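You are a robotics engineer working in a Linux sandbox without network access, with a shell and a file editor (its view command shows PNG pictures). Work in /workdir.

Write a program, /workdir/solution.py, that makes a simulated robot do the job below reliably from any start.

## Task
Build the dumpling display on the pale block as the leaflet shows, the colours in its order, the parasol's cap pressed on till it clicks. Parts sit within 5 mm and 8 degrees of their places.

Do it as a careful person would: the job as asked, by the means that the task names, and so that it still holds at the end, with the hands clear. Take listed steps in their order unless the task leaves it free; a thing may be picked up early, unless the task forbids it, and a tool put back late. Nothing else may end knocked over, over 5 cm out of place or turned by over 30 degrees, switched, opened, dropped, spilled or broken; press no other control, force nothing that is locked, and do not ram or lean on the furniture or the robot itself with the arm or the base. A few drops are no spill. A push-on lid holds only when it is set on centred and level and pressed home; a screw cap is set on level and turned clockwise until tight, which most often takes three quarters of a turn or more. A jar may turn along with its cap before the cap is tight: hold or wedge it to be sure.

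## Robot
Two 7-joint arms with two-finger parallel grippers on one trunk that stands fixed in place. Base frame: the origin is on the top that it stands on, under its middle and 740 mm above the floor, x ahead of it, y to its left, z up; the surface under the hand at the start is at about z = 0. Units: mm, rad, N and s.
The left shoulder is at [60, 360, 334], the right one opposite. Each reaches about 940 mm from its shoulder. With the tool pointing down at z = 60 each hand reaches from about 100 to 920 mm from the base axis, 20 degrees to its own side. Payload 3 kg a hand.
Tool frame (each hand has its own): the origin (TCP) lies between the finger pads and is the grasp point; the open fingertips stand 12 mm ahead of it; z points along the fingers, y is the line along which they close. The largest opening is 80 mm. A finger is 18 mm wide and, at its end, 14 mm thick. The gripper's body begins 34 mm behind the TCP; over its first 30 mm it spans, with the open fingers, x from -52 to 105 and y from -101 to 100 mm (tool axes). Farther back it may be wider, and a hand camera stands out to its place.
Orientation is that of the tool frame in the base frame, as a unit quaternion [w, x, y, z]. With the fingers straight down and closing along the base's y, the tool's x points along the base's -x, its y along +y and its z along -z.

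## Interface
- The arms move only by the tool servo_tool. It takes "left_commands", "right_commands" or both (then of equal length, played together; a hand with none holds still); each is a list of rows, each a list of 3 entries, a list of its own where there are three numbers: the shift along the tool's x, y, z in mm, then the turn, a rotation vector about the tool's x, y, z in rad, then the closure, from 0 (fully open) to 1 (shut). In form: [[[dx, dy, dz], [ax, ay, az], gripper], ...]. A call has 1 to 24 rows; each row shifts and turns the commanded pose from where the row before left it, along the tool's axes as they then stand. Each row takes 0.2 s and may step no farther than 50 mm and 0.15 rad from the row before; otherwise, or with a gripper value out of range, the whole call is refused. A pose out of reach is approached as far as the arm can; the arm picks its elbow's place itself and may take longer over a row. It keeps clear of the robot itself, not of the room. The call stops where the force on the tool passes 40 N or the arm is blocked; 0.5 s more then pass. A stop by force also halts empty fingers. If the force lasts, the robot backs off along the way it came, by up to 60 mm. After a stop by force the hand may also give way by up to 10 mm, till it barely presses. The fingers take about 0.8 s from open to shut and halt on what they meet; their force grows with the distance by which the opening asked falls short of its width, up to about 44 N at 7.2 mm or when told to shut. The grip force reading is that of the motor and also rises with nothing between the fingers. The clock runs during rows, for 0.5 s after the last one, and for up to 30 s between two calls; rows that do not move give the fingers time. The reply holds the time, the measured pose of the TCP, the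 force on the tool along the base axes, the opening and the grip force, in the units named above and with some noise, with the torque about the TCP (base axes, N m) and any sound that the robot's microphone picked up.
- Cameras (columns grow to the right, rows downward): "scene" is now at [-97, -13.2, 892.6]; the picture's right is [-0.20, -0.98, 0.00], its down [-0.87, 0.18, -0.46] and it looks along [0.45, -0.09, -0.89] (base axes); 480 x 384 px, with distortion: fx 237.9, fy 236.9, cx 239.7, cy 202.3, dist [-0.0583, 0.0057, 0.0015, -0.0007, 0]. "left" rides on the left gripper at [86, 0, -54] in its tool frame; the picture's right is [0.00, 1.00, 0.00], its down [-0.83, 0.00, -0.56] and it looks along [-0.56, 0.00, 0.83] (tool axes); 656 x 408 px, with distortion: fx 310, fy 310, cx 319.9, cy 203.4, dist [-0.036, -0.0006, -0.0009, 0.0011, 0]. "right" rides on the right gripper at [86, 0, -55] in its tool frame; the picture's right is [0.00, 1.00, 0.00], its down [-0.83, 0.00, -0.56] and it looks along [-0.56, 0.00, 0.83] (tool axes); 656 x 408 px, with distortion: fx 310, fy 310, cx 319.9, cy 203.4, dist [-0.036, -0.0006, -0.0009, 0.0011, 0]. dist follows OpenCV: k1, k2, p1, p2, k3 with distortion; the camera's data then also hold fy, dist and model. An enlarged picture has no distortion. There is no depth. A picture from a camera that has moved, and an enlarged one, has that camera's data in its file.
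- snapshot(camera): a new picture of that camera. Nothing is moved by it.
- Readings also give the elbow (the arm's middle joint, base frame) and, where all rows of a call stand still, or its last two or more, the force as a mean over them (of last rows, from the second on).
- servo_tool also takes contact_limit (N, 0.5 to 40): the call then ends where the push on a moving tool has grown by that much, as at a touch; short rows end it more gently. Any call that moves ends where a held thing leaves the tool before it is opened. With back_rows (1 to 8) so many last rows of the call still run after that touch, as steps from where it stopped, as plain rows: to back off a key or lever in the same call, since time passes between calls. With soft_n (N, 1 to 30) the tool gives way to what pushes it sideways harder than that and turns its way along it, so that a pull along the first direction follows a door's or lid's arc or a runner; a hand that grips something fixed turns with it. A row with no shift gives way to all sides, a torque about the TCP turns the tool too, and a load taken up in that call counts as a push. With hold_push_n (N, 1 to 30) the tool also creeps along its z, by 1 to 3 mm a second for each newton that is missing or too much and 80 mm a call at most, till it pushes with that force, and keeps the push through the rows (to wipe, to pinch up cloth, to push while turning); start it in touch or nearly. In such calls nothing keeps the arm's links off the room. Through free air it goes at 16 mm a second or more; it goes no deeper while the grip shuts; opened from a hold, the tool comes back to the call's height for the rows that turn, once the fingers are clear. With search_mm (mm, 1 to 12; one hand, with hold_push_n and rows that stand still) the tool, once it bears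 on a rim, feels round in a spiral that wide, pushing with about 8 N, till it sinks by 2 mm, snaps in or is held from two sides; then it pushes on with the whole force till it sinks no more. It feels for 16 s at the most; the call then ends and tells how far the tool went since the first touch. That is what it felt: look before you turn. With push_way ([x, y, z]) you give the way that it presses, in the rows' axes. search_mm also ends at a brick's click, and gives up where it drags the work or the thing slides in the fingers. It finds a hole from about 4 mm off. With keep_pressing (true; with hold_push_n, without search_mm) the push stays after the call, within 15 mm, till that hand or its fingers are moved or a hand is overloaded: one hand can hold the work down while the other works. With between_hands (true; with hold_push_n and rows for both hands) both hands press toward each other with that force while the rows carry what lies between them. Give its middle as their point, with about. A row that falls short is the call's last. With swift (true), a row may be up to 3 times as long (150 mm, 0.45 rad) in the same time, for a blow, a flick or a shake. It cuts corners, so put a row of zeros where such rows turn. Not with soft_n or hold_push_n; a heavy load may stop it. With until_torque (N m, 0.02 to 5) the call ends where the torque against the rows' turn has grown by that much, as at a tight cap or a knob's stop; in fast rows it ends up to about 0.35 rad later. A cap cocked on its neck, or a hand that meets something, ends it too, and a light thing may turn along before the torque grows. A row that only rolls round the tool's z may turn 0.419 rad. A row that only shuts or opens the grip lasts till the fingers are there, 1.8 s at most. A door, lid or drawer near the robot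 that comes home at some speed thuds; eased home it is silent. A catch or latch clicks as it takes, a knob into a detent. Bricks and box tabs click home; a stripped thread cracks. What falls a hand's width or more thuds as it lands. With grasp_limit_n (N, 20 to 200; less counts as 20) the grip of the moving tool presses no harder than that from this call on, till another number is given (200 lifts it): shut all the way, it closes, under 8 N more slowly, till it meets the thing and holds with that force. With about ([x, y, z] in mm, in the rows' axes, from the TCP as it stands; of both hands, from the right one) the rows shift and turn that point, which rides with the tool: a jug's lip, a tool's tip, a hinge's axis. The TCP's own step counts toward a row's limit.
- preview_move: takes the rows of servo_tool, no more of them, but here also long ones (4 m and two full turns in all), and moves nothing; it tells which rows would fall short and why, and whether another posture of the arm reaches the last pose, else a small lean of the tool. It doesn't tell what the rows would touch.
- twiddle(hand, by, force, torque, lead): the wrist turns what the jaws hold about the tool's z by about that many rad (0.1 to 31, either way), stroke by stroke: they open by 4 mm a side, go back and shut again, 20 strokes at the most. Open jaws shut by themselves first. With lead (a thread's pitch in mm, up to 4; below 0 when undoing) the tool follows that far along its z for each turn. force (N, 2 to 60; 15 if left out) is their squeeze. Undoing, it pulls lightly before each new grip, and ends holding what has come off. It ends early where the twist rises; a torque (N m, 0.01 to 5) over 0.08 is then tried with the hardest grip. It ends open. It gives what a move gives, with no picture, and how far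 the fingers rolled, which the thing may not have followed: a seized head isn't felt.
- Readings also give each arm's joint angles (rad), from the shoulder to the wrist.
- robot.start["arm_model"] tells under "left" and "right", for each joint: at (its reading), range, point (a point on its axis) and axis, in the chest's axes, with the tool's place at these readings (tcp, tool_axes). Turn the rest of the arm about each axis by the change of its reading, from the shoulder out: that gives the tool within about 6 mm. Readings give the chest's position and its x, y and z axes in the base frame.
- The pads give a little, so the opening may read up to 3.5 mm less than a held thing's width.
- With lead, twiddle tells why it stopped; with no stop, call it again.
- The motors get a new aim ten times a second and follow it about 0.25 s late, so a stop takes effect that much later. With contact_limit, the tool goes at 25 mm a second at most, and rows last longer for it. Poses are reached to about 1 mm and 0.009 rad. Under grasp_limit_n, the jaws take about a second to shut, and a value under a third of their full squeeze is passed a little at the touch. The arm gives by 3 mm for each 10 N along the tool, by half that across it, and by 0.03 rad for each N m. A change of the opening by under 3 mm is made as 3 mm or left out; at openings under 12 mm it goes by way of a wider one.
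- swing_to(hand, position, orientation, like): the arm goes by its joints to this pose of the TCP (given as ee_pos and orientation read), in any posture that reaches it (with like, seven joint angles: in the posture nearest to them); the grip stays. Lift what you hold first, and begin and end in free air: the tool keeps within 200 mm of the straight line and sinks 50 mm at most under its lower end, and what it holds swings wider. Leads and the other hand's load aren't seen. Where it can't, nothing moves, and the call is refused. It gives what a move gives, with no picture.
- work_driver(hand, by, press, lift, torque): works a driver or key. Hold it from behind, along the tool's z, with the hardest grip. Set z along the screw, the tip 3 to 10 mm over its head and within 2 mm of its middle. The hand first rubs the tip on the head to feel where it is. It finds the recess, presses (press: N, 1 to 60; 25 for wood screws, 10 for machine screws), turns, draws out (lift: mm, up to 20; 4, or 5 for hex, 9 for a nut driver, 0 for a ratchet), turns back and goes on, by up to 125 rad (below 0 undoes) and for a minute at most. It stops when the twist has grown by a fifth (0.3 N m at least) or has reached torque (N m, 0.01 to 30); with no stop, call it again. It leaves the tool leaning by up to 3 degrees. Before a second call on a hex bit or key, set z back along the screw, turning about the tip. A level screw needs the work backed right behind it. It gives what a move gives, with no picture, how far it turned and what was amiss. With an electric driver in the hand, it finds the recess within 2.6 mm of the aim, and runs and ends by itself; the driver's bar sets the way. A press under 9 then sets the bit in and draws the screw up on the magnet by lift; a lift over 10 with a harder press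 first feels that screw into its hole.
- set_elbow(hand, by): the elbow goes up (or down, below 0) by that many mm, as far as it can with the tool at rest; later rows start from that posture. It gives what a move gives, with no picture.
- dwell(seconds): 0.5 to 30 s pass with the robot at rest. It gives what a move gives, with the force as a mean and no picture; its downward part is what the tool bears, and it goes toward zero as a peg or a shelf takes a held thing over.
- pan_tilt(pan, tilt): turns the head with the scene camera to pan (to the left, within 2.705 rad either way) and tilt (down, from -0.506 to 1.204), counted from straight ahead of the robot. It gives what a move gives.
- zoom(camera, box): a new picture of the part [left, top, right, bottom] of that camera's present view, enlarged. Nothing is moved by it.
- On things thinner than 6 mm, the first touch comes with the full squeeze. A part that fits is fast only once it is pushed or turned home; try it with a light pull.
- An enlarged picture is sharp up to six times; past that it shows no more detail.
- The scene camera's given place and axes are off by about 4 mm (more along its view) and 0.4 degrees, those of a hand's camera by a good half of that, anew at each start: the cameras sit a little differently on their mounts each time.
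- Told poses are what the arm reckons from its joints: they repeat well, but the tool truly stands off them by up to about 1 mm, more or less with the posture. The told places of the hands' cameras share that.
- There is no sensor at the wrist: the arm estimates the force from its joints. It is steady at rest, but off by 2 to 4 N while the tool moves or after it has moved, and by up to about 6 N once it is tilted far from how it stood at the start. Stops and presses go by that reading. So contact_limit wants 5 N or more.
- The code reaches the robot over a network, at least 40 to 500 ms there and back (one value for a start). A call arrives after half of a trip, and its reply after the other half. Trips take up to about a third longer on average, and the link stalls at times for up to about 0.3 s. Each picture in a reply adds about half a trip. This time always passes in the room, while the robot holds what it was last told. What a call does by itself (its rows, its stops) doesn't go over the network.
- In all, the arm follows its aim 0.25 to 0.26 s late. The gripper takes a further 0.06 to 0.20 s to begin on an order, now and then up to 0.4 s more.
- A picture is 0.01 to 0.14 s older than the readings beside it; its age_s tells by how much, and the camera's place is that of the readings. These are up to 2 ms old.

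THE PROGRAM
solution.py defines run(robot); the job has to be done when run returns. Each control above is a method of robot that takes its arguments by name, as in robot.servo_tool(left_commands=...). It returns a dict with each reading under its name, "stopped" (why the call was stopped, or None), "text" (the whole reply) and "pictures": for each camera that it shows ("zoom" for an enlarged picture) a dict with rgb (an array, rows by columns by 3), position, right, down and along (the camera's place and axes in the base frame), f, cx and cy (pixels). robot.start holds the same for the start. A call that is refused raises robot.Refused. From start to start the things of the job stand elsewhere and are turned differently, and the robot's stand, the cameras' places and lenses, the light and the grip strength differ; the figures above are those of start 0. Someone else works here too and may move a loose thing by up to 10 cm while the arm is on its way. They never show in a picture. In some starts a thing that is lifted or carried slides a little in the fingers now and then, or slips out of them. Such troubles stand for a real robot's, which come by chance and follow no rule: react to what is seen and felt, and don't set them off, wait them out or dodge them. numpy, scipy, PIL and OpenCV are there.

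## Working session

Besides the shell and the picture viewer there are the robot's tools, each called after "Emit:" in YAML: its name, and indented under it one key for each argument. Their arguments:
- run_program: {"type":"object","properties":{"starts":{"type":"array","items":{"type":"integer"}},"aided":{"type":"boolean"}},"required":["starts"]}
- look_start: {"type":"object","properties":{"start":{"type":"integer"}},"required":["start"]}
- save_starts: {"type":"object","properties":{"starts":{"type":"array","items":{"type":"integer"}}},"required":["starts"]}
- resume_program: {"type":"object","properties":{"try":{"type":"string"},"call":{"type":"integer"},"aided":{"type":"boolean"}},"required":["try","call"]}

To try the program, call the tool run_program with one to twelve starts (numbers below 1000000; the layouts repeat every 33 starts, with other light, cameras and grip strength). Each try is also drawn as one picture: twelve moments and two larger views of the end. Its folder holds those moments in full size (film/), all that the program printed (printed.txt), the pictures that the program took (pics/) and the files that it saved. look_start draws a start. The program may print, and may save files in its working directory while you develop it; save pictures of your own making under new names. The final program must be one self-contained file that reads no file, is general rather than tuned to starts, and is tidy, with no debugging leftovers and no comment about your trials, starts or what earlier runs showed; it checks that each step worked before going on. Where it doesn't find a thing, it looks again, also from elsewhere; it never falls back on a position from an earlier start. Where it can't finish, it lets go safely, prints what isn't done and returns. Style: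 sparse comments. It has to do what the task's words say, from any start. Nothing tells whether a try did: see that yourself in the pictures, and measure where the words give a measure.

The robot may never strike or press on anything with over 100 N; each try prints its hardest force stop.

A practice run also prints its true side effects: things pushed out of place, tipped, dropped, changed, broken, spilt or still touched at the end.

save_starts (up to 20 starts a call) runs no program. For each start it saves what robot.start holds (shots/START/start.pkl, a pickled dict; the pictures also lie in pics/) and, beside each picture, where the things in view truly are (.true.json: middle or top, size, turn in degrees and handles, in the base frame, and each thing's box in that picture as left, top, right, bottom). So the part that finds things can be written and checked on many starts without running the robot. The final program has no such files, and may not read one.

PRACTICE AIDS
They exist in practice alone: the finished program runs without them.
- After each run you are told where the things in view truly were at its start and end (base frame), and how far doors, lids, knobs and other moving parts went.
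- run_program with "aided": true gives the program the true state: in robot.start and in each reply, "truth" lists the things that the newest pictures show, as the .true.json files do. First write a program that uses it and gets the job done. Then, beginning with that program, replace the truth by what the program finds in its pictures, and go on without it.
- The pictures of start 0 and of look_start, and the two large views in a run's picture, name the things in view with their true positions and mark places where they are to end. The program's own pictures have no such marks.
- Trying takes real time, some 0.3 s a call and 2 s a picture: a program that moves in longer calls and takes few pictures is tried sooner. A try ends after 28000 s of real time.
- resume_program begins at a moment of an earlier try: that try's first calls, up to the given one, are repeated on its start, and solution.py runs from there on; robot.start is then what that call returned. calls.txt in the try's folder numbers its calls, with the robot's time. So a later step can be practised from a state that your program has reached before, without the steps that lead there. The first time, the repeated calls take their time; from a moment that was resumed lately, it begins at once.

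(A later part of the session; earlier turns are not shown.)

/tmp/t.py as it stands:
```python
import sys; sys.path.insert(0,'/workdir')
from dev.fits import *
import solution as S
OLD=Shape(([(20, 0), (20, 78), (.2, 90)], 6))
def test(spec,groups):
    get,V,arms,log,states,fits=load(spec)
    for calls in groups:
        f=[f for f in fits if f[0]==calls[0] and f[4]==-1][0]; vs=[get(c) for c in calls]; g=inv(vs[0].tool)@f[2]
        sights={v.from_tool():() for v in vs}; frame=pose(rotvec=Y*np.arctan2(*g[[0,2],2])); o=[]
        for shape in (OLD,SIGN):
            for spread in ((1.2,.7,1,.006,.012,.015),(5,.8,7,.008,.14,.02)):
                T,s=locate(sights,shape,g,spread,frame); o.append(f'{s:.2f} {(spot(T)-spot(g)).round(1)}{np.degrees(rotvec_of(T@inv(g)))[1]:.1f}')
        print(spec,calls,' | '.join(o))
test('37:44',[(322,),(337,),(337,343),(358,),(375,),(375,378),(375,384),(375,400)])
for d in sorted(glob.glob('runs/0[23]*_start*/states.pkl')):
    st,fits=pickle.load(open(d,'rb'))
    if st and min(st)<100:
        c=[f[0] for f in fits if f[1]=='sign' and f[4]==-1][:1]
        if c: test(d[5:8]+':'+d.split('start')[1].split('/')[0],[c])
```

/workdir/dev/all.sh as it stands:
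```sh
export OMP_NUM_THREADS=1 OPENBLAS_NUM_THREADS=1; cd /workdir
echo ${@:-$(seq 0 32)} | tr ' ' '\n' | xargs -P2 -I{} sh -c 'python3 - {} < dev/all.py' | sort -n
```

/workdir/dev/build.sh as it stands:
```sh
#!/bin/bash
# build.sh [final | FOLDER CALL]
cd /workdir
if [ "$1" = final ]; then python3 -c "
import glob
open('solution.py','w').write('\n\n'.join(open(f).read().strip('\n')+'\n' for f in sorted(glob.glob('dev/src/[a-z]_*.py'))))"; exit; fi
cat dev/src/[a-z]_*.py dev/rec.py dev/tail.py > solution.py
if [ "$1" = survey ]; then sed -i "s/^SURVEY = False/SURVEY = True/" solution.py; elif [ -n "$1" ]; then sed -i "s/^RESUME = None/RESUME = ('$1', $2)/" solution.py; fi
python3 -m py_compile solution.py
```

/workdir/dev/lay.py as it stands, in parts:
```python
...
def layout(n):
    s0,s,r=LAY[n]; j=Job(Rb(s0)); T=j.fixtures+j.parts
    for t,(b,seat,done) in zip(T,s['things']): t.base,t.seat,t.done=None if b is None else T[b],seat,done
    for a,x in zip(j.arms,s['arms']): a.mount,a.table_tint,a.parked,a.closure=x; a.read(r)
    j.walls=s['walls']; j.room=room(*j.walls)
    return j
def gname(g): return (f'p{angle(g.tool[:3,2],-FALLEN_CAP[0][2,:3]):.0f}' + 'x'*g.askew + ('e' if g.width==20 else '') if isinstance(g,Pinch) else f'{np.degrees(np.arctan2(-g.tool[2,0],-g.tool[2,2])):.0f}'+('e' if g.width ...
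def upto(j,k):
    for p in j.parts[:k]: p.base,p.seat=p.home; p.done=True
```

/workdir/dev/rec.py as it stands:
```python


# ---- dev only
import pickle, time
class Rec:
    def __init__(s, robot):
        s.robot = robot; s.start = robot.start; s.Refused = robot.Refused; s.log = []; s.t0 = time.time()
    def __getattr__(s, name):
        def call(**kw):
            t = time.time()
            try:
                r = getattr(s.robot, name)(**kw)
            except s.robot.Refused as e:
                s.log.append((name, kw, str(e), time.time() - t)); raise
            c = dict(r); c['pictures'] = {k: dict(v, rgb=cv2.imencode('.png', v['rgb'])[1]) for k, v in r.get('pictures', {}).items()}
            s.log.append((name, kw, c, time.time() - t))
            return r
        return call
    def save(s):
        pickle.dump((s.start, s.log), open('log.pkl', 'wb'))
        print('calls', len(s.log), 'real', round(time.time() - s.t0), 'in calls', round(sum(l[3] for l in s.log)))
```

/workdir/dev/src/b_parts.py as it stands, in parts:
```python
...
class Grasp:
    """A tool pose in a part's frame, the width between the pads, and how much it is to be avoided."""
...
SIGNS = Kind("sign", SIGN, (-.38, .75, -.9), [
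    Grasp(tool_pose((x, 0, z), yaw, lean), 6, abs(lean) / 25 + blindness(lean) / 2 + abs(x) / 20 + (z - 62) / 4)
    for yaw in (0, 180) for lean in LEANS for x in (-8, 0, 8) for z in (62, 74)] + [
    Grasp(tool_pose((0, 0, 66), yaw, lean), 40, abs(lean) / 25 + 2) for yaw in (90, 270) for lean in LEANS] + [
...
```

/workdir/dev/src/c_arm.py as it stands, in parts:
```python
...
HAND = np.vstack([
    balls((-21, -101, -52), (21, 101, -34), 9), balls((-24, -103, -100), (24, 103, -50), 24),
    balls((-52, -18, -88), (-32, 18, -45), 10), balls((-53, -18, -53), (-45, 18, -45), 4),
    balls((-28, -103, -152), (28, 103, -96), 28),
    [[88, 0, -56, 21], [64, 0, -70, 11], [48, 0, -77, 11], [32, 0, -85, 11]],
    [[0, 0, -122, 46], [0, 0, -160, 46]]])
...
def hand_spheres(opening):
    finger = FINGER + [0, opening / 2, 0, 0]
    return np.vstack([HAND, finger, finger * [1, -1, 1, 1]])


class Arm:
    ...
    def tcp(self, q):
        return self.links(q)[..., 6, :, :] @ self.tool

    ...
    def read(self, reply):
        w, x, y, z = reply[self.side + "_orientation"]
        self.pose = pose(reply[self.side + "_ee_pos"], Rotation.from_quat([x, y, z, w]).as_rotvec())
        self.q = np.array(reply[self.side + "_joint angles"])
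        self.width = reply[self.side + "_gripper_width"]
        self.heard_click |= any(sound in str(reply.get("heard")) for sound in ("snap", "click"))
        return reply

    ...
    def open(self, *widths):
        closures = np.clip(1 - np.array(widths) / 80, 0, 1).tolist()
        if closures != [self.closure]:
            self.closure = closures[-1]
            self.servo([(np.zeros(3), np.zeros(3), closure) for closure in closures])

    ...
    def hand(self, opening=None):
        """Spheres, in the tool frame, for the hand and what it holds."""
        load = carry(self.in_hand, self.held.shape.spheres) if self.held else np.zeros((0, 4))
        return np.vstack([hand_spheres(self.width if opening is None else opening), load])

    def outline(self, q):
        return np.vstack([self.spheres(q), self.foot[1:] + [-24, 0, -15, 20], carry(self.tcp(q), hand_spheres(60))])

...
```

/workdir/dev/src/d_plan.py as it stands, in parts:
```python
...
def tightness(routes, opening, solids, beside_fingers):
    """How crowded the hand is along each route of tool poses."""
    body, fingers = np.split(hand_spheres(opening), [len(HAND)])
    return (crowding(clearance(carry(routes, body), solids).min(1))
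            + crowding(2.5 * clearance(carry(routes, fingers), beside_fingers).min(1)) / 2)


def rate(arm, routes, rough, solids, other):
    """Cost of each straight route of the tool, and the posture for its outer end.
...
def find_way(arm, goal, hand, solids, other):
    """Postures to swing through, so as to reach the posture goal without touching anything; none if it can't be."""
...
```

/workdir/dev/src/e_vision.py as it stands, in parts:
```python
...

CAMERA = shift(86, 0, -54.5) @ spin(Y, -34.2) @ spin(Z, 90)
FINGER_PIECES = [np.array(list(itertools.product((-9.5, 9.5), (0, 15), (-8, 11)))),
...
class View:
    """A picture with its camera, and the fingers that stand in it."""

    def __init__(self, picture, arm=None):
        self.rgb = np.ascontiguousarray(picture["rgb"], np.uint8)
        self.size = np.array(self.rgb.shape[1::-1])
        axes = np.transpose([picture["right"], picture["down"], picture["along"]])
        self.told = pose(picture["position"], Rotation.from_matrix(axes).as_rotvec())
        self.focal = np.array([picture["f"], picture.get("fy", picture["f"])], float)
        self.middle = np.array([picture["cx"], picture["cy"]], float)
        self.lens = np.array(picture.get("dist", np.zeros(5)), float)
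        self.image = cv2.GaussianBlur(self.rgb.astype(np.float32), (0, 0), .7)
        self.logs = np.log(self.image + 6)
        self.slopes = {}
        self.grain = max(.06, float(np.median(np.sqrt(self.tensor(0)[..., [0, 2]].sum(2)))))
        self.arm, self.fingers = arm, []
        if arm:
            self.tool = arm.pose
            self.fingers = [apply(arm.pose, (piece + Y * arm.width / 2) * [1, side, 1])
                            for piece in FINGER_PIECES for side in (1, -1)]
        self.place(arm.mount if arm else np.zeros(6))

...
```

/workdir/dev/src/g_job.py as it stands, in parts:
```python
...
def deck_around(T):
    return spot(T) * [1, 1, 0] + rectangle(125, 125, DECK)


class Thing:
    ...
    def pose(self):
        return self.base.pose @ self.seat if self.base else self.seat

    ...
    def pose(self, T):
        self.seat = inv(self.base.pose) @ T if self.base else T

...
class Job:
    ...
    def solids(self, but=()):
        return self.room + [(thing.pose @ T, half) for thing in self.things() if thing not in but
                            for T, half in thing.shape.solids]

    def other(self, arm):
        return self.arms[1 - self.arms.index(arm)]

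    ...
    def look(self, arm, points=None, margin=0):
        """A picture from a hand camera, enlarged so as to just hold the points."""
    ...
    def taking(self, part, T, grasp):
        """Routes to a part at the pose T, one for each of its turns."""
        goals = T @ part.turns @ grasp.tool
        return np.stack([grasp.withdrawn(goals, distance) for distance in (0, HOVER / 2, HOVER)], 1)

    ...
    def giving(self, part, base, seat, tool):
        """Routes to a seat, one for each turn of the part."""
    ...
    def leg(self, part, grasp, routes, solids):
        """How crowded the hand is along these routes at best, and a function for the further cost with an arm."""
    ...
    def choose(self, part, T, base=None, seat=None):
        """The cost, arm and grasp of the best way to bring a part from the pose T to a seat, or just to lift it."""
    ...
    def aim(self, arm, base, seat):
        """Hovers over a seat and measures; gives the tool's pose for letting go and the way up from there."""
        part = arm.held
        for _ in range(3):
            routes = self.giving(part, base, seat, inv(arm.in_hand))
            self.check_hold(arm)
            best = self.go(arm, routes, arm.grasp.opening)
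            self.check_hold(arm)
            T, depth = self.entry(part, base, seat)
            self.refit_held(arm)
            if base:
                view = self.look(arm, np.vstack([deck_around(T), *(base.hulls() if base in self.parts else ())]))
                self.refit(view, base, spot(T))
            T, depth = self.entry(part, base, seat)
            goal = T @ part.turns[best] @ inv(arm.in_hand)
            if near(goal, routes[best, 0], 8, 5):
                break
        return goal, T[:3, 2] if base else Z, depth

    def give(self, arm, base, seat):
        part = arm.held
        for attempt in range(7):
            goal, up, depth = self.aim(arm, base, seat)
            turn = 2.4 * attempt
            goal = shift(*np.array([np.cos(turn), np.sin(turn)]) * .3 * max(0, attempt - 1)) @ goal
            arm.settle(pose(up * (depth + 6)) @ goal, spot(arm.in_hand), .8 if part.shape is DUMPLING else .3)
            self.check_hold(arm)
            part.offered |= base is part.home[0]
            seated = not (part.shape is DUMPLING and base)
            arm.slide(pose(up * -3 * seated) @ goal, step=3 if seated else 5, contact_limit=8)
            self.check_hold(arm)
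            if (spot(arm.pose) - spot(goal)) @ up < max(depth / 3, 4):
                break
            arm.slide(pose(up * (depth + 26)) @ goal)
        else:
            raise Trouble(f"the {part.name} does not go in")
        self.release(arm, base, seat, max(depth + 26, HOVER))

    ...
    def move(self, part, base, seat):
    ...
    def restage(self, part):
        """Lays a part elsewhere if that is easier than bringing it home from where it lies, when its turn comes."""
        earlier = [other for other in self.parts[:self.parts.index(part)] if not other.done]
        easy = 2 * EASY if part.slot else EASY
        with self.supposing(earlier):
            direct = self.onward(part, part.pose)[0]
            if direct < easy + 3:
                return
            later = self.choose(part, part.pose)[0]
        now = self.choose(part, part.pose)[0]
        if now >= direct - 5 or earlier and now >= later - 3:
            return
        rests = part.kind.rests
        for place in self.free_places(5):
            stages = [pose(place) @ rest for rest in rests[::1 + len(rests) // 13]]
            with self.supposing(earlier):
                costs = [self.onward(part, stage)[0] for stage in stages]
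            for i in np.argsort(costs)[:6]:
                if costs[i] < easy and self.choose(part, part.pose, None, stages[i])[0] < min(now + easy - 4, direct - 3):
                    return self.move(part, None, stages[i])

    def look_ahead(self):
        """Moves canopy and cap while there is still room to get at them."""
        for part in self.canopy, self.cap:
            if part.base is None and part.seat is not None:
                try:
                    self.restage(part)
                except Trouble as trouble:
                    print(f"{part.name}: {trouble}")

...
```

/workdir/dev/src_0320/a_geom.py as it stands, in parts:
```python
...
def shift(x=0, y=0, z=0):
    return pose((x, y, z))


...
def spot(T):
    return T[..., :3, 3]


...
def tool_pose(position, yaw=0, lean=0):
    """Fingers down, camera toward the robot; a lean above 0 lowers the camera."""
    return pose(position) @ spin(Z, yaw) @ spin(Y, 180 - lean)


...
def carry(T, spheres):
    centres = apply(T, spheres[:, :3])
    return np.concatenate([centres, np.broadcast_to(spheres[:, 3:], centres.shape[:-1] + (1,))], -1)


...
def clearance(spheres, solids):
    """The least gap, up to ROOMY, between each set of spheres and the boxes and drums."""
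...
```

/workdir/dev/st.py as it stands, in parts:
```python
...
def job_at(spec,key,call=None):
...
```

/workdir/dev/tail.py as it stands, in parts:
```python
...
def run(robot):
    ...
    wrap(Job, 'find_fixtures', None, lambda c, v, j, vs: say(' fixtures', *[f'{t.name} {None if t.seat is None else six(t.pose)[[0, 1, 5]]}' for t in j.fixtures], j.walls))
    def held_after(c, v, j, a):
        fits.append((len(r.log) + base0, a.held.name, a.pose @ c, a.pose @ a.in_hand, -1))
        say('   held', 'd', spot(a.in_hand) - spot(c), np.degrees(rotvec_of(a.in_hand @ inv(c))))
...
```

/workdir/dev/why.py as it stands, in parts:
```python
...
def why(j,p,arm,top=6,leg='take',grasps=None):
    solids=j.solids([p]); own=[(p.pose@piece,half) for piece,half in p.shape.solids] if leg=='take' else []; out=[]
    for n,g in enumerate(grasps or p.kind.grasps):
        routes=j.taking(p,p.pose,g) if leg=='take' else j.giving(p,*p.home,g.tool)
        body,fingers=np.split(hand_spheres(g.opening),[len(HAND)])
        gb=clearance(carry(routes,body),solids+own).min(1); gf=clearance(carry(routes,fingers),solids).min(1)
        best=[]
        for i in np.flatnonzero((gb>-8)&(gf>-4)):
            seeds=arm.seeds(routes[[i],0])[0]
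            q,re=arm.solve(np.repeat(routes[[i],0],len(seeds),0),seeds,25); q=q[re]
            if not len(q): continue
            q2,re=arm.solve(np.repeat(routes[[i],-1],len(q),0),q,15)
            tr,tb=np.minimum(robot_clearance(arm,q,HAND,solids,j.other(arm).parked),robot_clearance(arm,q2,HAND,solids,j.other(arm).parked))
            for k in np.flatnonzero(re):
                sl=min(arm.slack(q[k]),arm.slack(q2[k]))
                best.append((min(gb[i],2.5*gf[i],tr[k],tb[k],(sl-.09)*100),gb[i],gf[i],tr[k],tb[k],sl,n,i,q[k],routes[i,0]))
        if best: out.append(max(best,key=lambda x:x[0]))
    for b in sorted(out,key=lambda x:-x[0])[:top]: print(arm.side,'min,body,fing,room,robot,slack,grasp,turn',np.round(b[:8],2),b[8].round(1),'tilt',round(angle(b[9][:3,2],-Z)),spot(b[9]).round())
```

Emit:
run_program:
  starts: [44]

```text
start 44: the program ran to its end; ended at 134 s after 99 calls; force stops 0; side effects: none; picture: runs/038_start44/film.png
truly, at the start (base frame, mm): bamboo stick middle [221.0, -278.0, 85.0], turned -84.0 degrees; bamboo stick middle [226.0, -322.0, 85.0], turned -84.0 degrees; bamboo stick middle [231.0, -367.0, 85.0], turned -84.0 degrees; bamboo stick middle [236.0, -412.0, 85.0], turned -84.0 degrees; green dumpling middle [251.0, 248.0, 18.0], turned -94.0 degrees; white dumpling middle [379.0, 301.0, 18.0], turned -94.0 degrees; pink dumpling middle [199.0, 377.0, 18.0], turned -94.0 degrees; brown dumpling middle [312.0, 244.0, 18.0], turned -94.0 degrees; yellow dumpling middle [260.0, 372.0, 18.0], turned -94.0 degrees; green dumpling middle [322.0, 367.0, 18.0], turned -94.0 degrees; green dumpling middle [194.0, 315.0, 18.0], turned -94.0 degrees; white dumpling middle [317.0, 305.0, 18.0], turned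 -94.0 degrees; pink dumpling middle [374.0, 239.0, 18.0], turned -94.0 degrees; brown dumpling middle [189.0, 253.0, 18.0], turned -94.0 degrees; yellow dumpling middle [384.0, 362.0, 18.0], turned -94.0 degrees; green dumpling middle [256.0, 310.0, 18.0], turned -94.0 degrees
truly, at the end (base frame, mm): bamboo stick middle [221.0, -278.0, 85.0], turned -84.0 degrees; bamboo stick middle [226.0, -322.0, 85.0], turned -84.0 degrees; bamboo stick middle [231.0, -367.0, 85.0], turned -84.0 degrees; bamboo stick middle [236.0, -412.0, 85.0], turned -84.0 degrees; green dumpling middle [251.0, 248.0, 18.0], turned -94.0 degrees; white dumpling middle [379.0, 301.0, 18.0], turned -94.0 degrees; pink dumpling middle [199.0, 377.0, 18.0], turned -94.0 degrees; brown dumpling middle [312.0, 244.0, 18.0], turned -94.0 degrees; yellow dumpling middle [260.0, 372.0, 18.0], turned -94.0 degrees; green dumpling middle [322.0, 367.0, 18.0], turned -94.0 degrees; green dumpling middle [194.0, 315.0, 18.0], turned -94.0 degrees; white dumpling middle [317.0, 305.0, 18.0], turned -94.0 degrees; pink dumpling middle [374.0, 239.0, 18.0], turned -94.0 degrees; brown dumpling middle [189.0, 253.0, 18.0], turned -94.0 degrees; yellow dumpling middle [384.0, 362.0, 18.0], turned -94.0 degrees; green dumpling middle [256.0, 310.0, 18.0], turned -94.0 degrees
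8 -0.35 -0.02] goal [-0.22 -0.09  0.03]
l 2 creep [ 0.  -0.2 -0.2] cam1-b [-1.54  0.56  0.28] cam2-b [-1.55  0.45  0.21] tool [-0.21 -1.61 -0.16] goal [ 0.09  0.27 20.23]
l 3 creep [ 0.2 -0.2  0.2] cam1-b [-0.99 -0.05 -0.09] cam2-b [-0.89 -0.07  0.04] tool [ 0.54 -0.71  0.01] goal [ 0.03 -0.33 -0.37]
l 5 creep [ 0.1  0.  -0.3] cam1-b [0.07 0.41 0.44] cam2-b [0.16 0.41 0.23] tool [-0.44  0.18 -0.16] goal [ 0.    0.26 19.56]
l 6 creep [-0.2  0.6  0. ] cam1-b [ 0.13 -0.11  0.07] cam2-b [0.18 0.29 0.19] tool [-0.34  0.03 -0.18] goal [ 0.5   0.19 -0.05]
l 7 creep [0.1 0.1 0.1] cam1-b [-0.16  0.86  0.06] cam2-b [-0.07  0.89  0.16] tool [-0.84 -0.15 -0.29] goal [0.45 0.17 0.03]
l 8 creep [ 0.  -0.1 -0.3] cam1-b [-0.65 -0.51 -0.15] cam2-b [-0.57 -0.5  -0.28] tool [ 0.1  -0.75  0.29] goal [-0.29  0.46 20.18]
l 9 creep [0.  0.1 0.1] cam1-b [-1.27  0.14 -0.01] cam2-b [-1.27  0.23  0.18] tool [-0.06 -1.3  -0.17] goal [ 0.25 -0.12 -0.36]
l 10 creep [-0.2 -0.2  0. ] cam1-b [-1.28  0.67  0.22] cam2-b [-1.24  0.67  0.04] tool [ 0.3  -1.38  0.01] goal [-0.05 -0.22  0.08]
l 11 creep [ 0.   0.1 -0.2] cam1-b [-1.23  0.05 -0.16] cam2-b [-1.26  0.01 -0.2 ] tool [ 0.4  -1.14  0.43] goal [ 0.05 -0.15 19.88]
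r 0 creep [ 0.4 -0.2  0.3] cam1-b [-0.41  0.22 -0.33] cam2-b [-0.2   0.15 -0.21] tool [0.09 0.21 0.24] goal [-0.06  0.03 -0.24]
r 1 creep [-0.1  0.  -0.1] cam1-b [ 0.3  -0.5  -0.12] cam2-b [ 0.22 -0.51 -0.08] tool [-0.45 -0.31 -0.11] goal [-0.28  0.08  0.09]
r 2 creep [-0.1  0.  -0.4] cam1-b [-0.85 -0.33  0.3 ] cam2-b [-0.89 -0.34  0.11] tool [ 0.03  0.95 -0.11] goal [ 0.07  0.22 19.78]
r 3 creep [0.  0.1 0.1] cam1-b [-0.72  0.13 -0.44] cam2-b [-0.6   0.01 -0.07] tool [-0.2   0.56  0.06] goal [-0.19  0.2   0.15]
r 4 creep [-0.1 -0.2  0.2] cam1-b [-0.44 -0.03 -0.17] cam2-b [-0.5  -0.17 -0.13] tool [0.33 0.4  0.16] goal [ 0.33  0.14 -0.37]
r 5 creep [ 0.1  0.1 -0.2] cam1-b [-0.16 -0.89 -0.03] cam2-b [-0.04 -0.8  -0.  ] tool [-0.77 -0.01  0.19] goal [-0.35  0.01 20.2 ]
r 7 creep [ 0.1 -0.2  0. ] cam1-b [-0.63  0.27  0.52] cam2-b [-0.68  0.17  0.5 ] tool [-0.36  0.67 -0.4 ] goal [ 0.13 -0.66 -0.43]
r 8 creep [ 0.1  0.1 -0.3] cam1-b [-0.51 -0.36 -0.18] cam2-b [-0.5  -0.27 -0.2 ] tool [0.11 0.55 0.23] goal [-0.2  -0.13 20.21]
r 10 creep [ 0.  -0.1 -0.1] cam1-b [-0.2  -1.34  0.17] cam2-b [-0.17 -1.31  0.17] tool [-1.25  0.43  0.17] goal [-0.13  0.26  0.04]
r 11 creep [ 0.   0.  -0.4] cam1-b [-0.48 -0.36  0.22] cam2-b [-0.5  -0.41  0.09] tool [0.46 0.44 0.13] goal [-0.52  0.1  19.9 ]
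```

```bash
cd /workdir; python3 - <<'E'
from dev.ed import *
rep(E_,'CAMERA = shift(86, 0, -54.5)','CAMERA = shift(85.7, 0, -54.9)')
sub(E_,'    """A picture with its camera','        self.focal','''    """A picture with its camera, and the fingers that stand in it. A hand's camera is placed by way of the tool."""

    def __init__(self, picture, arm=None):
        self.rgb = np.ascontiguousarray(picture["rgb"], np.uint8)
        self.size = np.array(self.rgb.shape[1::-1])
        axes = np.transpose([picture["right"], picture["down"], picture["along"]])
        self.told = arm.pose @ CAMERA if arm else pose(picture["position"], Rotation.from_matrix(axes).as_rotvec())
''')
rep(G,'''            if base:
                view = self.look(arm, np.vstack([deck_around(T)''','''            if base:
                arm.read(self.robot.dwell(seconds=.5))  # the arm creeps a little after a move
                view = self.look(arm, np.vstack([deck_around(T)''')
rep(G,"            if (spot(arm.pose) - spot(goal)) @ up < max(depth / 3, 4):","            if not base or (spot(arm.pose) - spot(goal)) @ up < max(depth / 3, 4):")
E
sed -i 's/def held_after(c, v, j, a):/def held_after(c, v, j, a):/' dev/tail.py
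dev/build.sh; cat dev/all.py; sed -i "s/for k in np.flatnonzero(np.isfinite(cost)):/for k in []:/" /tmp/t.py
cat > /tmp/t2.py <<'E'
import sys; sys.path.insert(0,'/workdir')
from dev.st import *
import time
j=job_at('37:44',313,320); p=j.parts[16]; arm=j.arms[0]; other=j.arms[1]
c,a,g=j.choose(p,p.pose,*p.home)
arm.held,arm.grasp,arm.in_hand=p,g,pose([37.9,.6,64.2],np.radians([.1,-149.8,.1])); p.base=p.seat=None
routes=j.giving(p,*p.home,inv(arm.in_hand)); solids=j.solids()
O=other.outline(other.q); cost,post=rate(arm,routes,tightness(routes,g.opening,solids,solids),solids,O)
t=time.time(); w=find_way(arm,post[0],arm.hand(),solids,O); print(time.time()-t,[spot(arm.tcp(q)).round() for q in w])
E
python3 - < /tmp/t2.py; timeout 500 dev/all.sh 11 16 18 25 26 9
```

```text
import sys; sys.path.insert(0,'/workdir')
from dev.lay import *
def fake_move(j,p,base,seat):
    c,a,g=j.choose(p,p.pose,base,seat); k=j.parts.index(p)
    if c>9 or k>15 or not base: j.out+=f"{k}{'>' if not base else ''}{a.side[0].upper() if a else '-'}{gname(g)}{'d' if g and k==16 and g.tool[2,3]<65 else ''}:{c:.0f} "
    if not a: raise Hopeless('x')
    p.base,p.seat=base,seat; j.legs.clear()
Job.move=fake_move
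for st in map(int,sys.argv[1:]):
    j=layout(st); t0=time.time(); j.out=f'{st}: '
    try:
        for _, parts in itertools.groupby(j.parts, lambda part: part.shape):
            j.look_ahead()
            for p in parts: j.install(p)
    except Hopeless: pass
    print(j.out,round(time.time()-t0),'s',flush=True)
10.86850357055664 [array([ 326., -246.,  467.]), array([324.,  75., 144.]), array([208., 100., 133.])]
9: 16-:inf  18 s
11: 1L30:10 2L30:12 3L30:26 5R15:9 11R15:10 14R30:21 15R15:12 16L30:17 17R-30:4 18R-30:4 19>Rp30e:10 19R60:4  64 s
16: 16R15:8 17R0:2 18R-45:6 19-:inf  78 s
18: 16R-30:8 17R0:2 18R-30:5 19>Lp30e:20 19R60:4  50 s
25: 12L-45:10 16R-30:9 17R0:2 18R-45:6 19>Rp54e:22 19R60:4  53 s
26: 5R15:10 16R-30:8 17R0:1 18R-30:5 19Lp50:20  47 s
```

```bash
cd /workdir; cat > /tmp/t.py <<'E'
import sys; sys.path.insert(0,'/workdir')
exec(open('dev/why.py').read())
j=layout(9); upto(j,16); p=j.parts[16]; print(six(p.pose),six(p.place),six(j.leaflet.pose))
for a in j.arms:
    why(j,p,a,3); why(j,p,a,3,'give')
j=layout(16); upto(j,19); p=j.cap; why(j,p,j.arms[1],6,grasps=[g for g in p.kind.grasps if isinstance(g,Pinch)])
E
python3 - < /tmp/t.py | sed 's/min,body,fing,room,robot,slack,grasp,turn//; s/  */ /g'
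```

```text
[ 462.56 -321.94 18. 0. 0. -62.16] [310.37 98.68 17.89 -0. -0. -90.11] [564.5 -43.74 0. 0. 0. -1.16]
left [ 11.3 11.3 30. 30. 127.05 0.5 5. 0. ] [ 1.1 1.2 -0.2 0.7 0.2 1.2 -0.1] tilt 0 [ 466. -329. 92.]
left [ 7.28 7.3 30. 7.28 66.53 0.29 175. 0. ] [ 1.1 1.4 0.5 0.5 -1.3 1.5 -1.2] tilt 45 [ 463. -322. 84.]
left [ 6. 6. 30. 30. 127.69 0.47 4. 0. ] [ 1.1 1.3 -0.2 0.7 0.3 1.2 -0.1] tilt 0 [ 466. -329. 80.]
left [ 15.02 15.91 30. 20.33 42.5 0.24 150. 0. ] [-0.5 0.7 0.6 2.7 1.6 1.2 -0.2] tilt 90 [310. 107. 80.]
left [ 13.34 13.34 30. 30. 20.44 0.23 153. 0. ] [-0.8 0.8 0.8 2.7 1.5 1. -0.1] tilt 90 [310. 99. 92.]
left [ 12.78 20.06 30. 30. 19.3 0.22 151. 0. ] [-0.8 0.8 0.8 2.7 1.5 1. -0.1] tilt 90 [310. 107. 92.]
right [ 13.59 13.59 30. 30. 167.89 0.41 15. 0. ] [0. 0.1 0. 2.6 0.5 0.5 0.7] tilt 15 [ 463. -322. 92.]
right [ 11.3 11.3 30. 30. 161.87 0.32 5. 0. ] [ 0.1 0.1 0. 2.7 -0. 0.3 1.2] tilt 0 [ 466. -329. 92.]
right [ 9.89 16.35 30. 30. 83.07 0.19 177. 0. ] [ 0.5 0.2 -0.5 2.8 2.5 1. 0.2] tilt 60 [ 463. -322. 84.]
right [30. 30. 30. 30. 63.66 0.45 31. 0. ] [ 0.7 0.8 0.6 1.6 -0.6 1.7 -3.2] tilt 45 [310. 107. 92.]
right [30. 30. 29.98 30. 67.62 0.45 33. 0. ] [ 0.7 0.8 0.6 1.7 -0.6 1.6 -3.2] tilt 45 [310. 99. 92.]
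right [30. 30. 22.81 30. 71.76 0.45 35. 0. ] [ 0.7 0.8 0.6 1.7 -0.6 1.6 -3.2] tilt 45 [310. 91. 92.]
right [ 2.78 2.78 3.28 21.64 6.86 0.14 125. 0. ] [-0.9 0.4 0.1 2.9 -0.2 0.8 0.1] tilt 54 [ 125. -451. 18.]
right [ 1.08 6.56 2.01 22.82 1.08 0.1 124. 0. ] [-1.3 0.4 0.3 2.9 -0.5 0.8 0.2] tilt 50 [ 125. -451. 17.]
right [ 0.03 6.56 2.01 5.92 0.03 0.11 117. 0. ] [-1.4 0.4 0.4 2.9 -0.3 0.8 0.2] tilt 50 [ 124. -452. 17.]
right [ -2.36 2.78 3.28 -2.36 6.77 0.16 118. 0. ] [-0.2 0.5 -0.6 2.9 0.4 0.9 -0.3] tilt 54 [ 124. -452. 18.]
right [ -2.98 2.78 3.28 24.19 -2.98 0.15 132. 0. ] [-1.3 0.4 0.5 2.9 -0.7 1. 0.3] tilt 54 [ 126. -449. 18.]
right [ -5.28 6.56 2.01 30. -5.28 0.06 131. 0. ] [ 0.1 0.4 -0.5 3. 0.1 0.7 -0.3] tilt 50 [ 126. -449. 17.]
```

```bash
cd /workdir; cat > /tmp/t.py <<'E'
import sys; sys.path.insert(0,'/workdir')
exec(open('dev/why.py').read())
j=layout(9); upto(j,16); p=j.parts[16]
solids=j.solids([p]); own=[(p.pose@piece,half) for piece,half in p.shape.solids]; arm=j.arms[1]
for n,g in enumerate(p.kind.grasps):
    a=j.leg(p,g,j.taking(p,p.pose,g),solids+own); b=j.leg(p,g,j.giving(p,*p.home,g.tool),solids)
    if np.isfinite(a[0]+b[0]): print(n,gname(g),spot(g.tool),np.round([g.bias,a[0],b[0],a[1](arm),b[1](arm),a[1](j.arms[0]),b[1](j.arms[0])],1))
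j=layout(16); upto(j,19); p=j.cap; arm=j.arms[1]
solids=j.solids([p]); own=[(p.pose@piece,half) for piece,half in p.shape.solids]
for n,g in enumerate(p.kind.grasps):
    a=j.leg(p,g,j.taking(p,p.pose,g),solids+own)
    if np.isfinite(a[0]) and np.isfinite(a[1](arm)): print(n,gname(g),g.bias,a[0],a[1](arm))
E
python3 - < /tmp/t.py | sed 's/  */ /g' | tail -50
```

```text
130 p50x 13.5 4.724266191448869 22.191064105855144
137 p50x 13.5 4.724266191448869 19.8335363799136
138 p54x 13.7 7.580006461412311 10.839445566208562
```

```bash
cd /workdir; cat > /tmp/t.py <<'E'
import sys; sys.path.insert(0,'/workdir')
exec(open('dev/why.py').read())
j=layout(9); upto(j,16); p=j.parts[16]
solids=j.solids([p]); own=[(p.pose@piece,half) for piece,half in p.shape.solids]; arm=j.arms[1]
for n,g in enumerate(p.kind.grasps):
    body,fingers=np.split(hand_spheres(g.opening),[len(HAND)]); o=[]
    for routes,S in ((j.taking(p,p.pose,g),solids+own),(j.giving(p,*p.home,g.tool),solids)):
        o+=[clearance(carry(routes,body),S).min(),clearance(carry(routes,fingers),solids).min()]
    if min(o)>-12: print(n,gname(g),spot(g.tool),g.tool[:3,1].round(),np.round(o))
print(j.walls)
E
python3 - < /tmp/t.py | sed 's/  */ /g' | tail -50; grep -A3 "INSTALL 16" runs/023_start9/trace.txt; grep -n "Grasp(tool_pose((x" -A2 dev/src_0027/b_parts.py
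```

```text
23 30 [ 8. 0. 74.] [0. 1. 0.] [-6. 30. 14. 24.]
30 45 [-8. 0. 62.] [0. 1. 0.] [-10. 30. 24. 30.]
31 45 [-8. 0. 74.] [0. 1. 0.] [-9. 30. 30. 30.]
32 45 [ 0. 0. 62.] [0. 1. 0.] [-8. 30. 24. 30.]
33 45 [ 0. 0. 74.] [0. 1. 0.] [-11. 30. 30. 30.]
34 45 [ 8. 0. 62.] [0. 1. 0.] [-9. 30. 24. 23.]
35 45 [ 8. 0. 74.] [0. 1. 0.] [-8. 30. 30. 23.]
42 60 [-8. 0. 62.] [0. 1. 0.] [-10. 30. -1. 30.]
43 60 [-8. 0. 74.] [0. 1. 0.] [-11. 30. 11. 30.]
44 60 [ 0. 0. 62.] [0. 1. 0.] [-12. 30. -1. 30.]
45 60 [ 0. 0. 74.] [0. 1. 0.] [-11. 30. 11. 30.]
46 60 [ 8. 0. 62.] [0. 1. 0.] [-12. 30. -1. 23.]
47 60 [ 8. 0. 74.] [0. 1. 0.] [-9. 30. 11. 23.]
55 75 [-8. 0. 74.] [0. 1. 0.] [-11. 30. -11. 30.]
56 75 [ 0. 0. 62.] [0. 1. 0.] [-12. 30. -12. 30.]
57 75 [ 0. 0. 74.] [0. 1. 0.] [-11. 30. -7. 30.]
59 75 [ 8. 0. 74.] [0. 1. 0.] [-11. 30. -0. 23.]
91 -15 [-8. 0. 74.] [-0. -1. 0.] [ -9. 30. -11. 30.]
93 -15 [ 0. 0. 74.] [-0. -1. 0.] [-5. 30. -6. 30.]
95 -15 [ 8. 0. 74.] [-0. -1. 0.] [-12. 30. 0. 25.]
102 -30 [-8. 0. 62.] [-0. -1. 0.] [-10. 30. -2. 30.]
103 -30 [-8. 0. 74.] [-0. -1. 0.] [-10. 30. 7. 30.]
104 -30 [ 0. 0. 62.] [-0. -1. 0.] [-7. 30. -7. 30.]
105 -30 [ 0. 0. 74.] [-0. -1. 0.] [-11. 30. 4. 30.]
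106 -30 [ 8. 0. 62.] [-0. -1. 0.] [-7. 30. -9. 24.]
107 -30 [ 8. 0. 74.] [-0. -1. 0.] [-6. 30. 3. 24.]
114 -45 [-8. 0. 62.] [-0. -1. 0.] [-10. 30. 21. 30.]
115 -45 [-8. 0. 74.] [-0. -1. 0.] [-9. 30. 30. 30.]
116 -45 [ 0. 0. 62.] [-0. -1. 0.] [-8. 30. 17. 30.]
117 -45 [ 0. 0. 74.] [-0. -1. 0.] [-11. 30. 25. 30.]
118 -45 [ 8. 0. 62.] [-0. -1. 0.] [-9. 30. 11. 23.]
119 -45 [ 8. 0. 74.] [-0. -1. 0.] [-8. 30. 20. 23.]
126 -60 [-8. 0. 62.] [-0. -1. 0.] [-10. 30. 30. 30.]
127 -60 [-8. 0. 74.] [-0. -1. 0.] [-11. 30. 30. 30.]
128 -60 [ 0. 0. 62.] [-0. -1. 0.] [-12. 30. 30. 30.]
129 -60 [ 0. 0. 74.] [-0. -1. 0.] [-11. 30. 30. 30.]
130 -60 [ 8. 0. 62.] [-0. -1. 0.] [-12. 30. 30. 23.]
131 -60 [ 8. 0. 74.] [-0. -1. 0.] [-9. 30. 30. 23.]
138 -75 [-8. 0. 62.] [-0. -1. 0.] [-11. 27. 30. 30.]
139 -75 [-8. 0. 74.] [-0. -1. 0.] [-11. 30. 30. 30.]
140 -75 [ 0. 0. 62.] [-0. -1. 0.] [-12. 30. 24. 30.]
141 -75 [ 0. 0. 74.] [-0. -1. 0.] [-11. 30. 30. 30.]
143 -75 [ 8. 0. 74.] [-0. -1. 0.] [-11. 30. 26. 23.]
151 -90 [-8. 0. 74.] [-0. -1. 0.] [-12. 29. 20. 30.]
161 45e [ 0. 0. 66.] [-1. 0. 0.] [ 7. 30. -3. -5.]
175 -45e [ 0. 0. 66.] [ 1. -0. 0.] [ 7. 30. -3. -5.]
177 -60e [ 0. 0. 66.] [ 1. -0. 0.] [16. 30. 7. -4.]
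179 -75e [ 0. 0. 66.] [ 1. -0. 0.] [13. 30. 14. -3.]
181 -90e [ 0. 0. 66.] [ 1. -0. 0.] [-1. 30. -1. -2.]
(np.float64(698.5429230092697), np.int64(648))
360 595s INSTALL 16 sign
361 601s  take sign right [  8.   0.  74.   0. 165.   0.] at [ 465.2 -320.1   17. ]
364 605s    fit rack 0.65 d [-0.8 -1.5  0.1] [0.  0.  0.3]
364 605s    fit sign 0.83 d [-0.  -0.6  0.1] [-0.   0.3 -0.5]
125:    Grasp(tool_pose((x, 0, 74), yaw, lean), 6, abs(lean) / 25 + blindness(lean) / 2 + abs(x) / 20)
126-    for yaw in (0, 180) for lean in LEANS for x in (-8, 0, 8)] + [
127-    Grasp(tool_pose((0, 0, 70), yaw, lean), 40, abs(lean) / 25) for yaw in (90, 270) for lean in LEANS],
```

```bash
cd /workdir; cat > /tmp/t.py <<'E'
import sys; sys.path.insert(0,'/workdir')
exec(open('dev/why.py').read())
GR=[(yaw,lean*(1 if yaw==0 else -1),x*(1 if yaw==0 else 1),z) for yaw in (0,180) for lean in (8,15,22,30,37,45) for x in (-8,0,8,13) for z in (62,68,74,80)]
res={}
for n in range(33):
    j=layout(n); upto(j,16); p=j.parts[16]
    solids=j.solids([p]); own=[(p.pose@piece,half) for piece,half in p.shape.solids]
    for k in GR:
        g=Grasp(tool_pose((k[2],0,k[3]),k[0],k[1]),6,0)
        body,fingers=np.split(hand_spheres(g.opening),[len(HAND)]); o=[]
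        for routes,S in ((j.taking(p,p.pose,g),solids+own),(j.giving(p,*p.home,g.tool),solids)):
            o+=[clearance(carry(routes,body),S).min(),clearance(carry(routes,fingers),solids).min()]
        res[n,k]=o
for k in GR:
    m=np.array([min(res[n,k]) for n in range(33)])
    if m[9]>0 or np.median(m)>7: print(k,'L9',np.round(res[9,k]),'median',np.median(m).round(),'below 4:',np.flatnonzero(m<4))
E
python3 - < /tmp/t.py | sed 's/  */ /g' | tail -60
```

```text
(0, 15, -8, 68) L9 [-11. 30. 10. 30.] median 10.0 below 4: [ 9 20]
(0, 15, -8, 74) L9 [-9. 30. 10. 30.] median 10.0 below 4: [ 9 20]
(0, 15, -8, 80) L9 [-6. 30. 13. 30.] median 13.0 below 4: [ 9 20]
(0, 15, 0, 80) L9 [-5. 30. 7. 30.] median 7.0 below 4: [ 9 20]
(0, 15, 8, 80) L9 [ 2. 30. 5. 25.] median 5.0 below 4: [ 9 20]
(0, 15, 13, 80) L9 [ 6. 30. 3. 21.] median 3.0 below 4: [ 0 1 2 3 4 5 6 7 8 9 10 11 12 13 14 15 16 17 18 19 20 21 22 23 24 25 26 27 28 29 30 31 32]
(0, 22, -8, 68) L9 [-11. 30. 18. 30.] median 9.0 below 4: [ 9 20]
(0, 22, -8, 74) L9 [-8. 30. 19. 30.] median 15.0 below 4: [ 9 20]
(0, 22, -8, 80) L9 [-6. 30. 21. 30.] median 21.0 below 4: [ 9 20]
(0, 22, 0, 74) L9 [-9. 30. 11. 30.] median 11.0 below 4: [ 9 20]
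(0, 22, 0, 80) L9 [-9. 30. 15. 30.] median 15.0 below 4: [ 9 20]
(0, 22, 8, 80) L9 [-2. 30. 10. 24.] median 10.0 below 4: [ 9 20]
(0, 22, 13, 74) L9 [ 1. 30. 3. 20.] median 3.0 below 4: [ 0 1 2 3 4 5 6 7 8 9 10 11 12 13 14 15 16 17 18 19 20 21 22 23 24 25 26 27 28 29 30 31 32]
(0, 22, 13, 80) L9 [ 2. 30. 9. 20.] median 9.0 below 4: [ 9 20]
(0, 30, -8, 68) L9 [-11. 30. 27. 30.] median 9.0 below 4: [ 2 9 20]
(0, 30, -8, 74) L9 [-10. 30. 28. 30.] median 14.0 below 4: [ 9 20]
(0, 30, -8, 80) L9 [-7. 30. 30. 30.] median 20.0 below 4: [ 9 20]
(0, 30, 0, 74) L9 [-11. 30. 21. 30.] median 10.0 below 4: [ 9 20]
(0, 30, 0, 80) L9 [-9. 30. 24. 30.] median 15.0 below 4: [ 9 20]
(0, 30, 8, 80) L9 [-6. 30. 18. 24.] median 13.0 below 4: [ 9 20]
(0, 30, 13, 80) L9 [-2. 30. 15. 19.] median 12.0 below 4: [ 9 20]
(0, 37, -8, 68) L9 [-12. 30. 30. 30.] median 10.0 below 4: [ 2 9 20]
(0, 37, -8, 74) L9 [-9. 30. 30. 30.] median 14.0 below 4: [ 2 9 20]
(0, 37, -8, 80) L9 [-6. 30. 30. 30.] median 19.0 below 4: [ 2 9 20]
(0, 37, 0, 74) L9 [-12. 30. 29. 30.] median 10.0 below 4: [ 2 9 20]
(0, 37, 0, 80) L9 [-9. 30. 30. 30.] median 14.0 below 4: [ 2 9 20]
(0, 37, 8, 80) L9 [-9. 30. 25. 23.] median 10.0 below 4: [ 2 9 20]
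(0, 37, 13, 80) L9 [-5. 30. 22. 19.] median 8.0 below 4: [ 9 20]
(0, 45, -8, 68) L9 [-12. 30. 30. 30.] median 11.0 below 4: [ 2 9 20]
(0, 45, -8, 74) L9 [-9. 30. 30. 30.] median 14.0 below 4: [ 2 9 20]
(0, 45, -8, 80) L9 [-7. 30. 30. 30.] median 18.0 below 4: [ 2 9 20]
(0, 45, 0, 74) L9 [-11. 30. 30. 30.] median 9.0 below 4: [ 2 9 20]
(0, 45, 0, 80) L9 [-10. 30. 30. 30.] median 13.0 below 4: [ 2 9 20]
(0, 45, 8, 80) L9 [-11. 30. 30. 23.] median 7.0 below 4: [ 2 9 20]
(180, -30, -8, 74) L9 [-10. 30. 7. 30.] median 7.0 below 4: [ 9 20]
(180, -30, -8, 80) L9 [-7. 30. 13. 30.] median 13.0 below 4: [ 9 20]
(180, -30, 0, 80) L9 [-9. 30. 10. 30.] median 10.0 below 4: [9]
(180, -30, 8, 80) L9 [-6. 30. 9. 24.] median 9.0 below 4: [9]
(180, -37, -8, 68) L9 [-12. 30. 14. 30.] median 10.0 below 4: [ 2 9 20]
(180, -37, -8, 74) L9 [-9. 30. 18. 30.] median 14.0 below 4: [ 2 9 20]
(180, -37, -8, 80) L9 [-6. 30. 23. 30.] median 19.0 below 4: [ 2 9 20]
(180, -37, 0, 74) L9 [-12. 30. 14. 30.] median 10.0 below 4: [ 2 9 20]
(180, -37, 0, 80) L9 [-9. 30. 19. 30.] median 14.0 below 4: [ 2 9 20]
(180, -37, 8, 80) L9 [-9. 30. 16. 23.] median 10.0 below 4: [ 2 9 20]
(180, -37, 13, 80) L9 [-5. 30. 15. 19.] median 8.0 below 4: [ 9 20]
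(180, -45, -8, 68) L9 [-12. 30. 26. 30.] median 11.0 below 4: [ 2 9 20]
(180, -45, -8, 74) L9 [-9. 30. 30. 30.] median 14.0 below 4: [ 2 9 20]
(180, -45, -8, 80) L9 [-7. 30. 30. 30.] median 18.0 below 4: [ 2 9 20]
(180, -45, 0, 74) L9 [-11. 30. 25. 30.] median 9.0 below 4: [ 2 9 20]
(180, -45, 0, 80) L9 [-10. 30. 30. 30.] median 13.0 below 4: [ 2 9 20]
(180, -45, 8, 80) L9 [-11. 30. 25. 23.] median 7.0 below 4: [ 2 9 20]
```

```bash
cd /workdir; python3 - <<'E'
from dev.ed import *
rep(B,'''abs(x) / 20 + (z - 62) / 4)
    for yaw in (0, 180) for lean in LEANS for x in (-8, 0, 8) for z in (62, 74)] + [''','''abs(x) / 20 + (z - 66) / 2.5)
    for yaw in (0, 180) for lean in (*LEANS, 22) for x in (-8, 0, 8, 13) for z in (66, 74, 80)] + [''')
sub(G,'            for i in np.argsort(costs)[:6]:','    def look_ahead','''            handy = [stages[i] for i in np.argsort(costs)[:6] if costs[i] < easy]
            efforts = [self.choose(part, part.pose, None, stage)[0] for stage in handy]
            if handy and min(efforts) < min(now + easy + 2, direct - 3):
                return self.move(part, None, handy[np.argmin(efforts)])

''')
E
sed -i "s/{'d' if g and k==16 and g.tool\[2,3\]<65 else ''}/{spot(g.tool)[[0,2]].astype(int) if g and k==16 else ''}/" dev/all.py; dev/build.sh; (dev/all.sh > /tmp/all.txt 2>&1 &) ; sleep 575; cat /tmp/all.txt
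```

```text
0: 18>L30:11 16R-30[-8 74]:8 17R0:2 18R0:3 19>Rp54e:12 19R60:5  27 s
1: 16R-30[-8 74]:8 17R0:1 18R-45:5 19>Rp30e:10 19R45:4  31 s
2: 14R15:14 16R15[-8 66]:6 17R0:2 18R-45:5 19R60:7  17 s
3: 12L-45:10 16R22[-8 66]:7 17R0:2 18R-15:2 19>Lp30e:12 19R45:4  38 s
4: 14R15:13 16L22[-8 66]:9 17R0:1 18L0:4 19>Rp30:15 19R75:7  43 s
5: 2R30:10 3R30:9 4R15:10 7R15:9 9R15:9 14R-45:13 16R45[-8 66]:9 17R-15:3 18R-45:6 19R60:7  37 s
6: 14L-45:11 16L22[-8 66]:8 17R0:2 18R15:4 19Rp22:11  27 s
7: 16R-30[-8 74]:9 17R0:1 18R-45:4 19L75:9  28 s
8: 16R15[-8 66]:7 17R0:2 18R-45:6 19R-75:11  20 s
9: 16R15[13 80]:18 17R15:3 18R-45:5 19R-75:9  20 s
10: 16R15[-8 66]:7 17R0:2 18R-30:5 19>Rp30x:19 19R45:4  39 s
11: 1L30:10 2L30:12 3L30:26 5R15:9 11R15:10 14R30:21 15R15:12 16L30[ 0 66]:16 17R-30:4 18R-30:4 19>Rp30e:10 19R60:4  62 s
12: 19>R-90:10 16L22[-8 66]:9 17R0:1 18L30:8 19R60:4  31 s
13: 7R15:14 16L22[-8 66]:9 17R0:1 18R-45:6 19L-75:9  28 s
14: 19>R75:9 12L-30:10 16L22[-8 66]:8 17R15:3 18R-45:14 19R60:4  36 s
15: 16R22[-8 66]:7 17R0:2 18R-15:3 19>Lp30e:13 19R60:5  42 s
16: 16R15[-8 66]:6 17R0:2 18R-45:6 19>Rp54x:41 19R60:5  54 s
17: 19>R75:8 5R15:9 16R30[-8 66]:8 17R-15:4 18R-45:6 19R60:4  32 s
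18: 16L22[-8 66]:9 17R0:2 18R-30:5 19>Lp30e:20 19R60:5  66 s
19: 19>Rp30e:8 7R15:16 14L-45:14 15R30:18 16L22[-8 66]:9 17R0:1 18R-30:4 19R60:5  44 s
20: 14R-45:11 16R-30[ 8 80]:11 17R0:1 18R-45:5 19R45:7  25 s
21: 7R15:11 14L-45:10 15L-45:11 16R45[-8 66]:7 17R0:2 18L15:3 19>Rp30e:9 19R60:5  39 s
22: 7R22:33 14L-30:10 16R-30[-8 74]:8 17R0:1 18R-45:5 19L-75:9  35 s
23: 16R-30[-8 74]:8 17R0:2 18R-45:5 19>Lp40e:14 19R45:4  31 s
24: 4R15:10 7R15:10 14R15:15 16R22[-8 66]:6 17R0:2 18R15:4 19R60:5  21 s
25: 12L-45:10 16L22[-8 66]:8 17R0:2 18R-45:6 19>Rp54e:21 19R45:4  43 s
26: 5R15:10 16R-30[-8 74]:8 17R0:1 18R-30:5 19Lp50:20  37 s
27: 16R-30[-8 74]:9 17R0:1 18L30:4 19R60:4  20 s
28: 19>Rp30e:8 14R15:13 16L22[-8 66]:9 17R0:1 18R-30:4 19L60:4  39 s
29: 7R15:11 15L-45:12 16R45[-8 66]:8 17R15:3 18L30:7 19R60:4  27 s
30: 16R30[-8 66]:8 17R0:1 18R-45:5 19>Rp54e:10 19R60:5  34 s
31: 14R15:11 16L22[-8 66]:9 17R15:3 18R-45:6 19R45:7  21 s
32: 12L-45:9 16L22[-8 66]:8 17R0:2 18R-30:4 19R45:4  14 s
```

```bash
sleep 120; while pgrep -f all.sh >/dev/null; do sleep 5; done; cat /tmp/all.txt
```

```text
0: 18>L30:11 16R-30[-8 74]:8 17R0:2 18R0:3 19>Rp54e:12 19R60:5  27 s
1: 16R-30[-8 74]:8 17R0:1 18R-45:5 19>Rp30e:10 19R45:4  31 s
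2: 14R15:14 16R15[-8 66]:6 17R0:2 18R-45:5 19R60:7  17 s
3: 12L-45:10 16R22[-8 66]:7 17R0:2 18R-15:2 19>Lp30e:12 19R45:4  38 s
4: 14R15:13 16L22[-8 66]:9 17R0:1 18L0:4 19>Rp30:15 19R75:7  43 s
5: 2R30:10 3R30:9 4R15:10 7R15:9 9R15:9 14R-45:13 16R45[-8 66]:9 17R-15:3 18R-45:6 19R60:7  37 s
6: 14L-45:11 16L22[-8 66]:8 17R0:2 18R15:4 19Rp22:11  27 s
7: 16R-30[-8 74]:9 17R0:1 18R-45:4 19L75:9  28 s
8: 16R15[-8 66]:7 17R0:2 18R-45:6 19R-75:11  20 s
9: 16R15[13 80]:18 17R15:3 18R-45:5 19R-75:9  20 s
10: 16R15[-8 66]:7 17R0:2 18R-30:5 19>Rp30x:19 19R45:4  39 s
11: 1L30:10 2L30:12 3L30:26 5R15:9 11R15:10 14R30:21 15R15:12 16L30[ 0 66]:16 17R-30:4 18R-30:4 19>Rp30e:10 19R60:4  62 s
12: 19>R-90:10 16L22[-8 66]:9 17R0:1 18L30:8 19R60:4  31 s
13: 7R15:14 16L22[-8 66]:9 17R0:1 18R-45:6 19L-75:9  28 s
14: 19>R75:9 12L-30:10 16L22[-8 66]:8 17R15:3 18R-45:14 19R60:4  36 s
15: 16R22[-8 66]:7 17R0:2 18R-15:3 19>Lp30e:13 19R60:5  42 s
16: 16R15[-8 66]:6 17R0:2 18R-45:6 19>Rp54x:41 19R60:5  54 s
17: 19>R75:8 5R15:9 16R30[-8 66]:8 17R-15:4 18R-45:6 19R60:4  32 s
18: 16L22[-8 66]:9 17R0:2 18R-30:5 19>Lp30e:20 19R60:5  66 s
19: 19>Rp30e:8 7R15:16 14L-45:14 15R30:18 16L22[-8 66]:9 17R0:1 18R-30:4 19R60:5  44 s
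20: 14R-45:11 16R-30[ 8 80]:11 17R0:1 18R-45:5 19R45:7  25 s
21: 7R15:11 14L-45:10 15L-45:11 16R45[-8 66]:7 17R0:2 18L15:3 19>Rp30e:9 19R60:5  39 s
22: 7R22:33 14L-30:10 16R-30[-8 74]:8 17R0:1 18R-45:5 19L-75:9  35 s
23: 16R-30[-8 74]:8 17R0:2 18R-45:5 19>Lp40e:14 19R45:4  31 s
24: 4R15:10 7R15:10 14R15:15 16R22[-8 66]:6 17R0:2 18R15:4 19R60:5  21 s
25: 12L-45:10 16L22[-8 66]:8 17R0:2 18R-45:6 19>Rp54e:21 19R45:4  43 s
26: 5R15:10 16R-30[-8 74]:8 17R0:1 18R-30:5 19Lp50:20  37 s
27: 16R-30[-8 74]:9 17R0:1 18L30:4 19R60:4  20 s
28: 19>Rp30e:8 14R15:13 16L22[-8 66]:9 17R0:1 18R-30:4 19L60:4  39 s
29: 7R15:11 15L-45:12 16R45[-8 66]:8 17R15:3 18L30:7 19R60:4  27 s
30: 16R30[-8 66]:8 17R0:1 18R-45:5 19>Rp54e:10 19R60:5  34 s
31: 14R15:11 16L22[-8 66]:9 17R15:3 18R-45:6 19R45:7  21 s
32: 12L-45:9 16L22[-8 66]:8 17R0:2 18R-30:4 19R45:4  14 s
```

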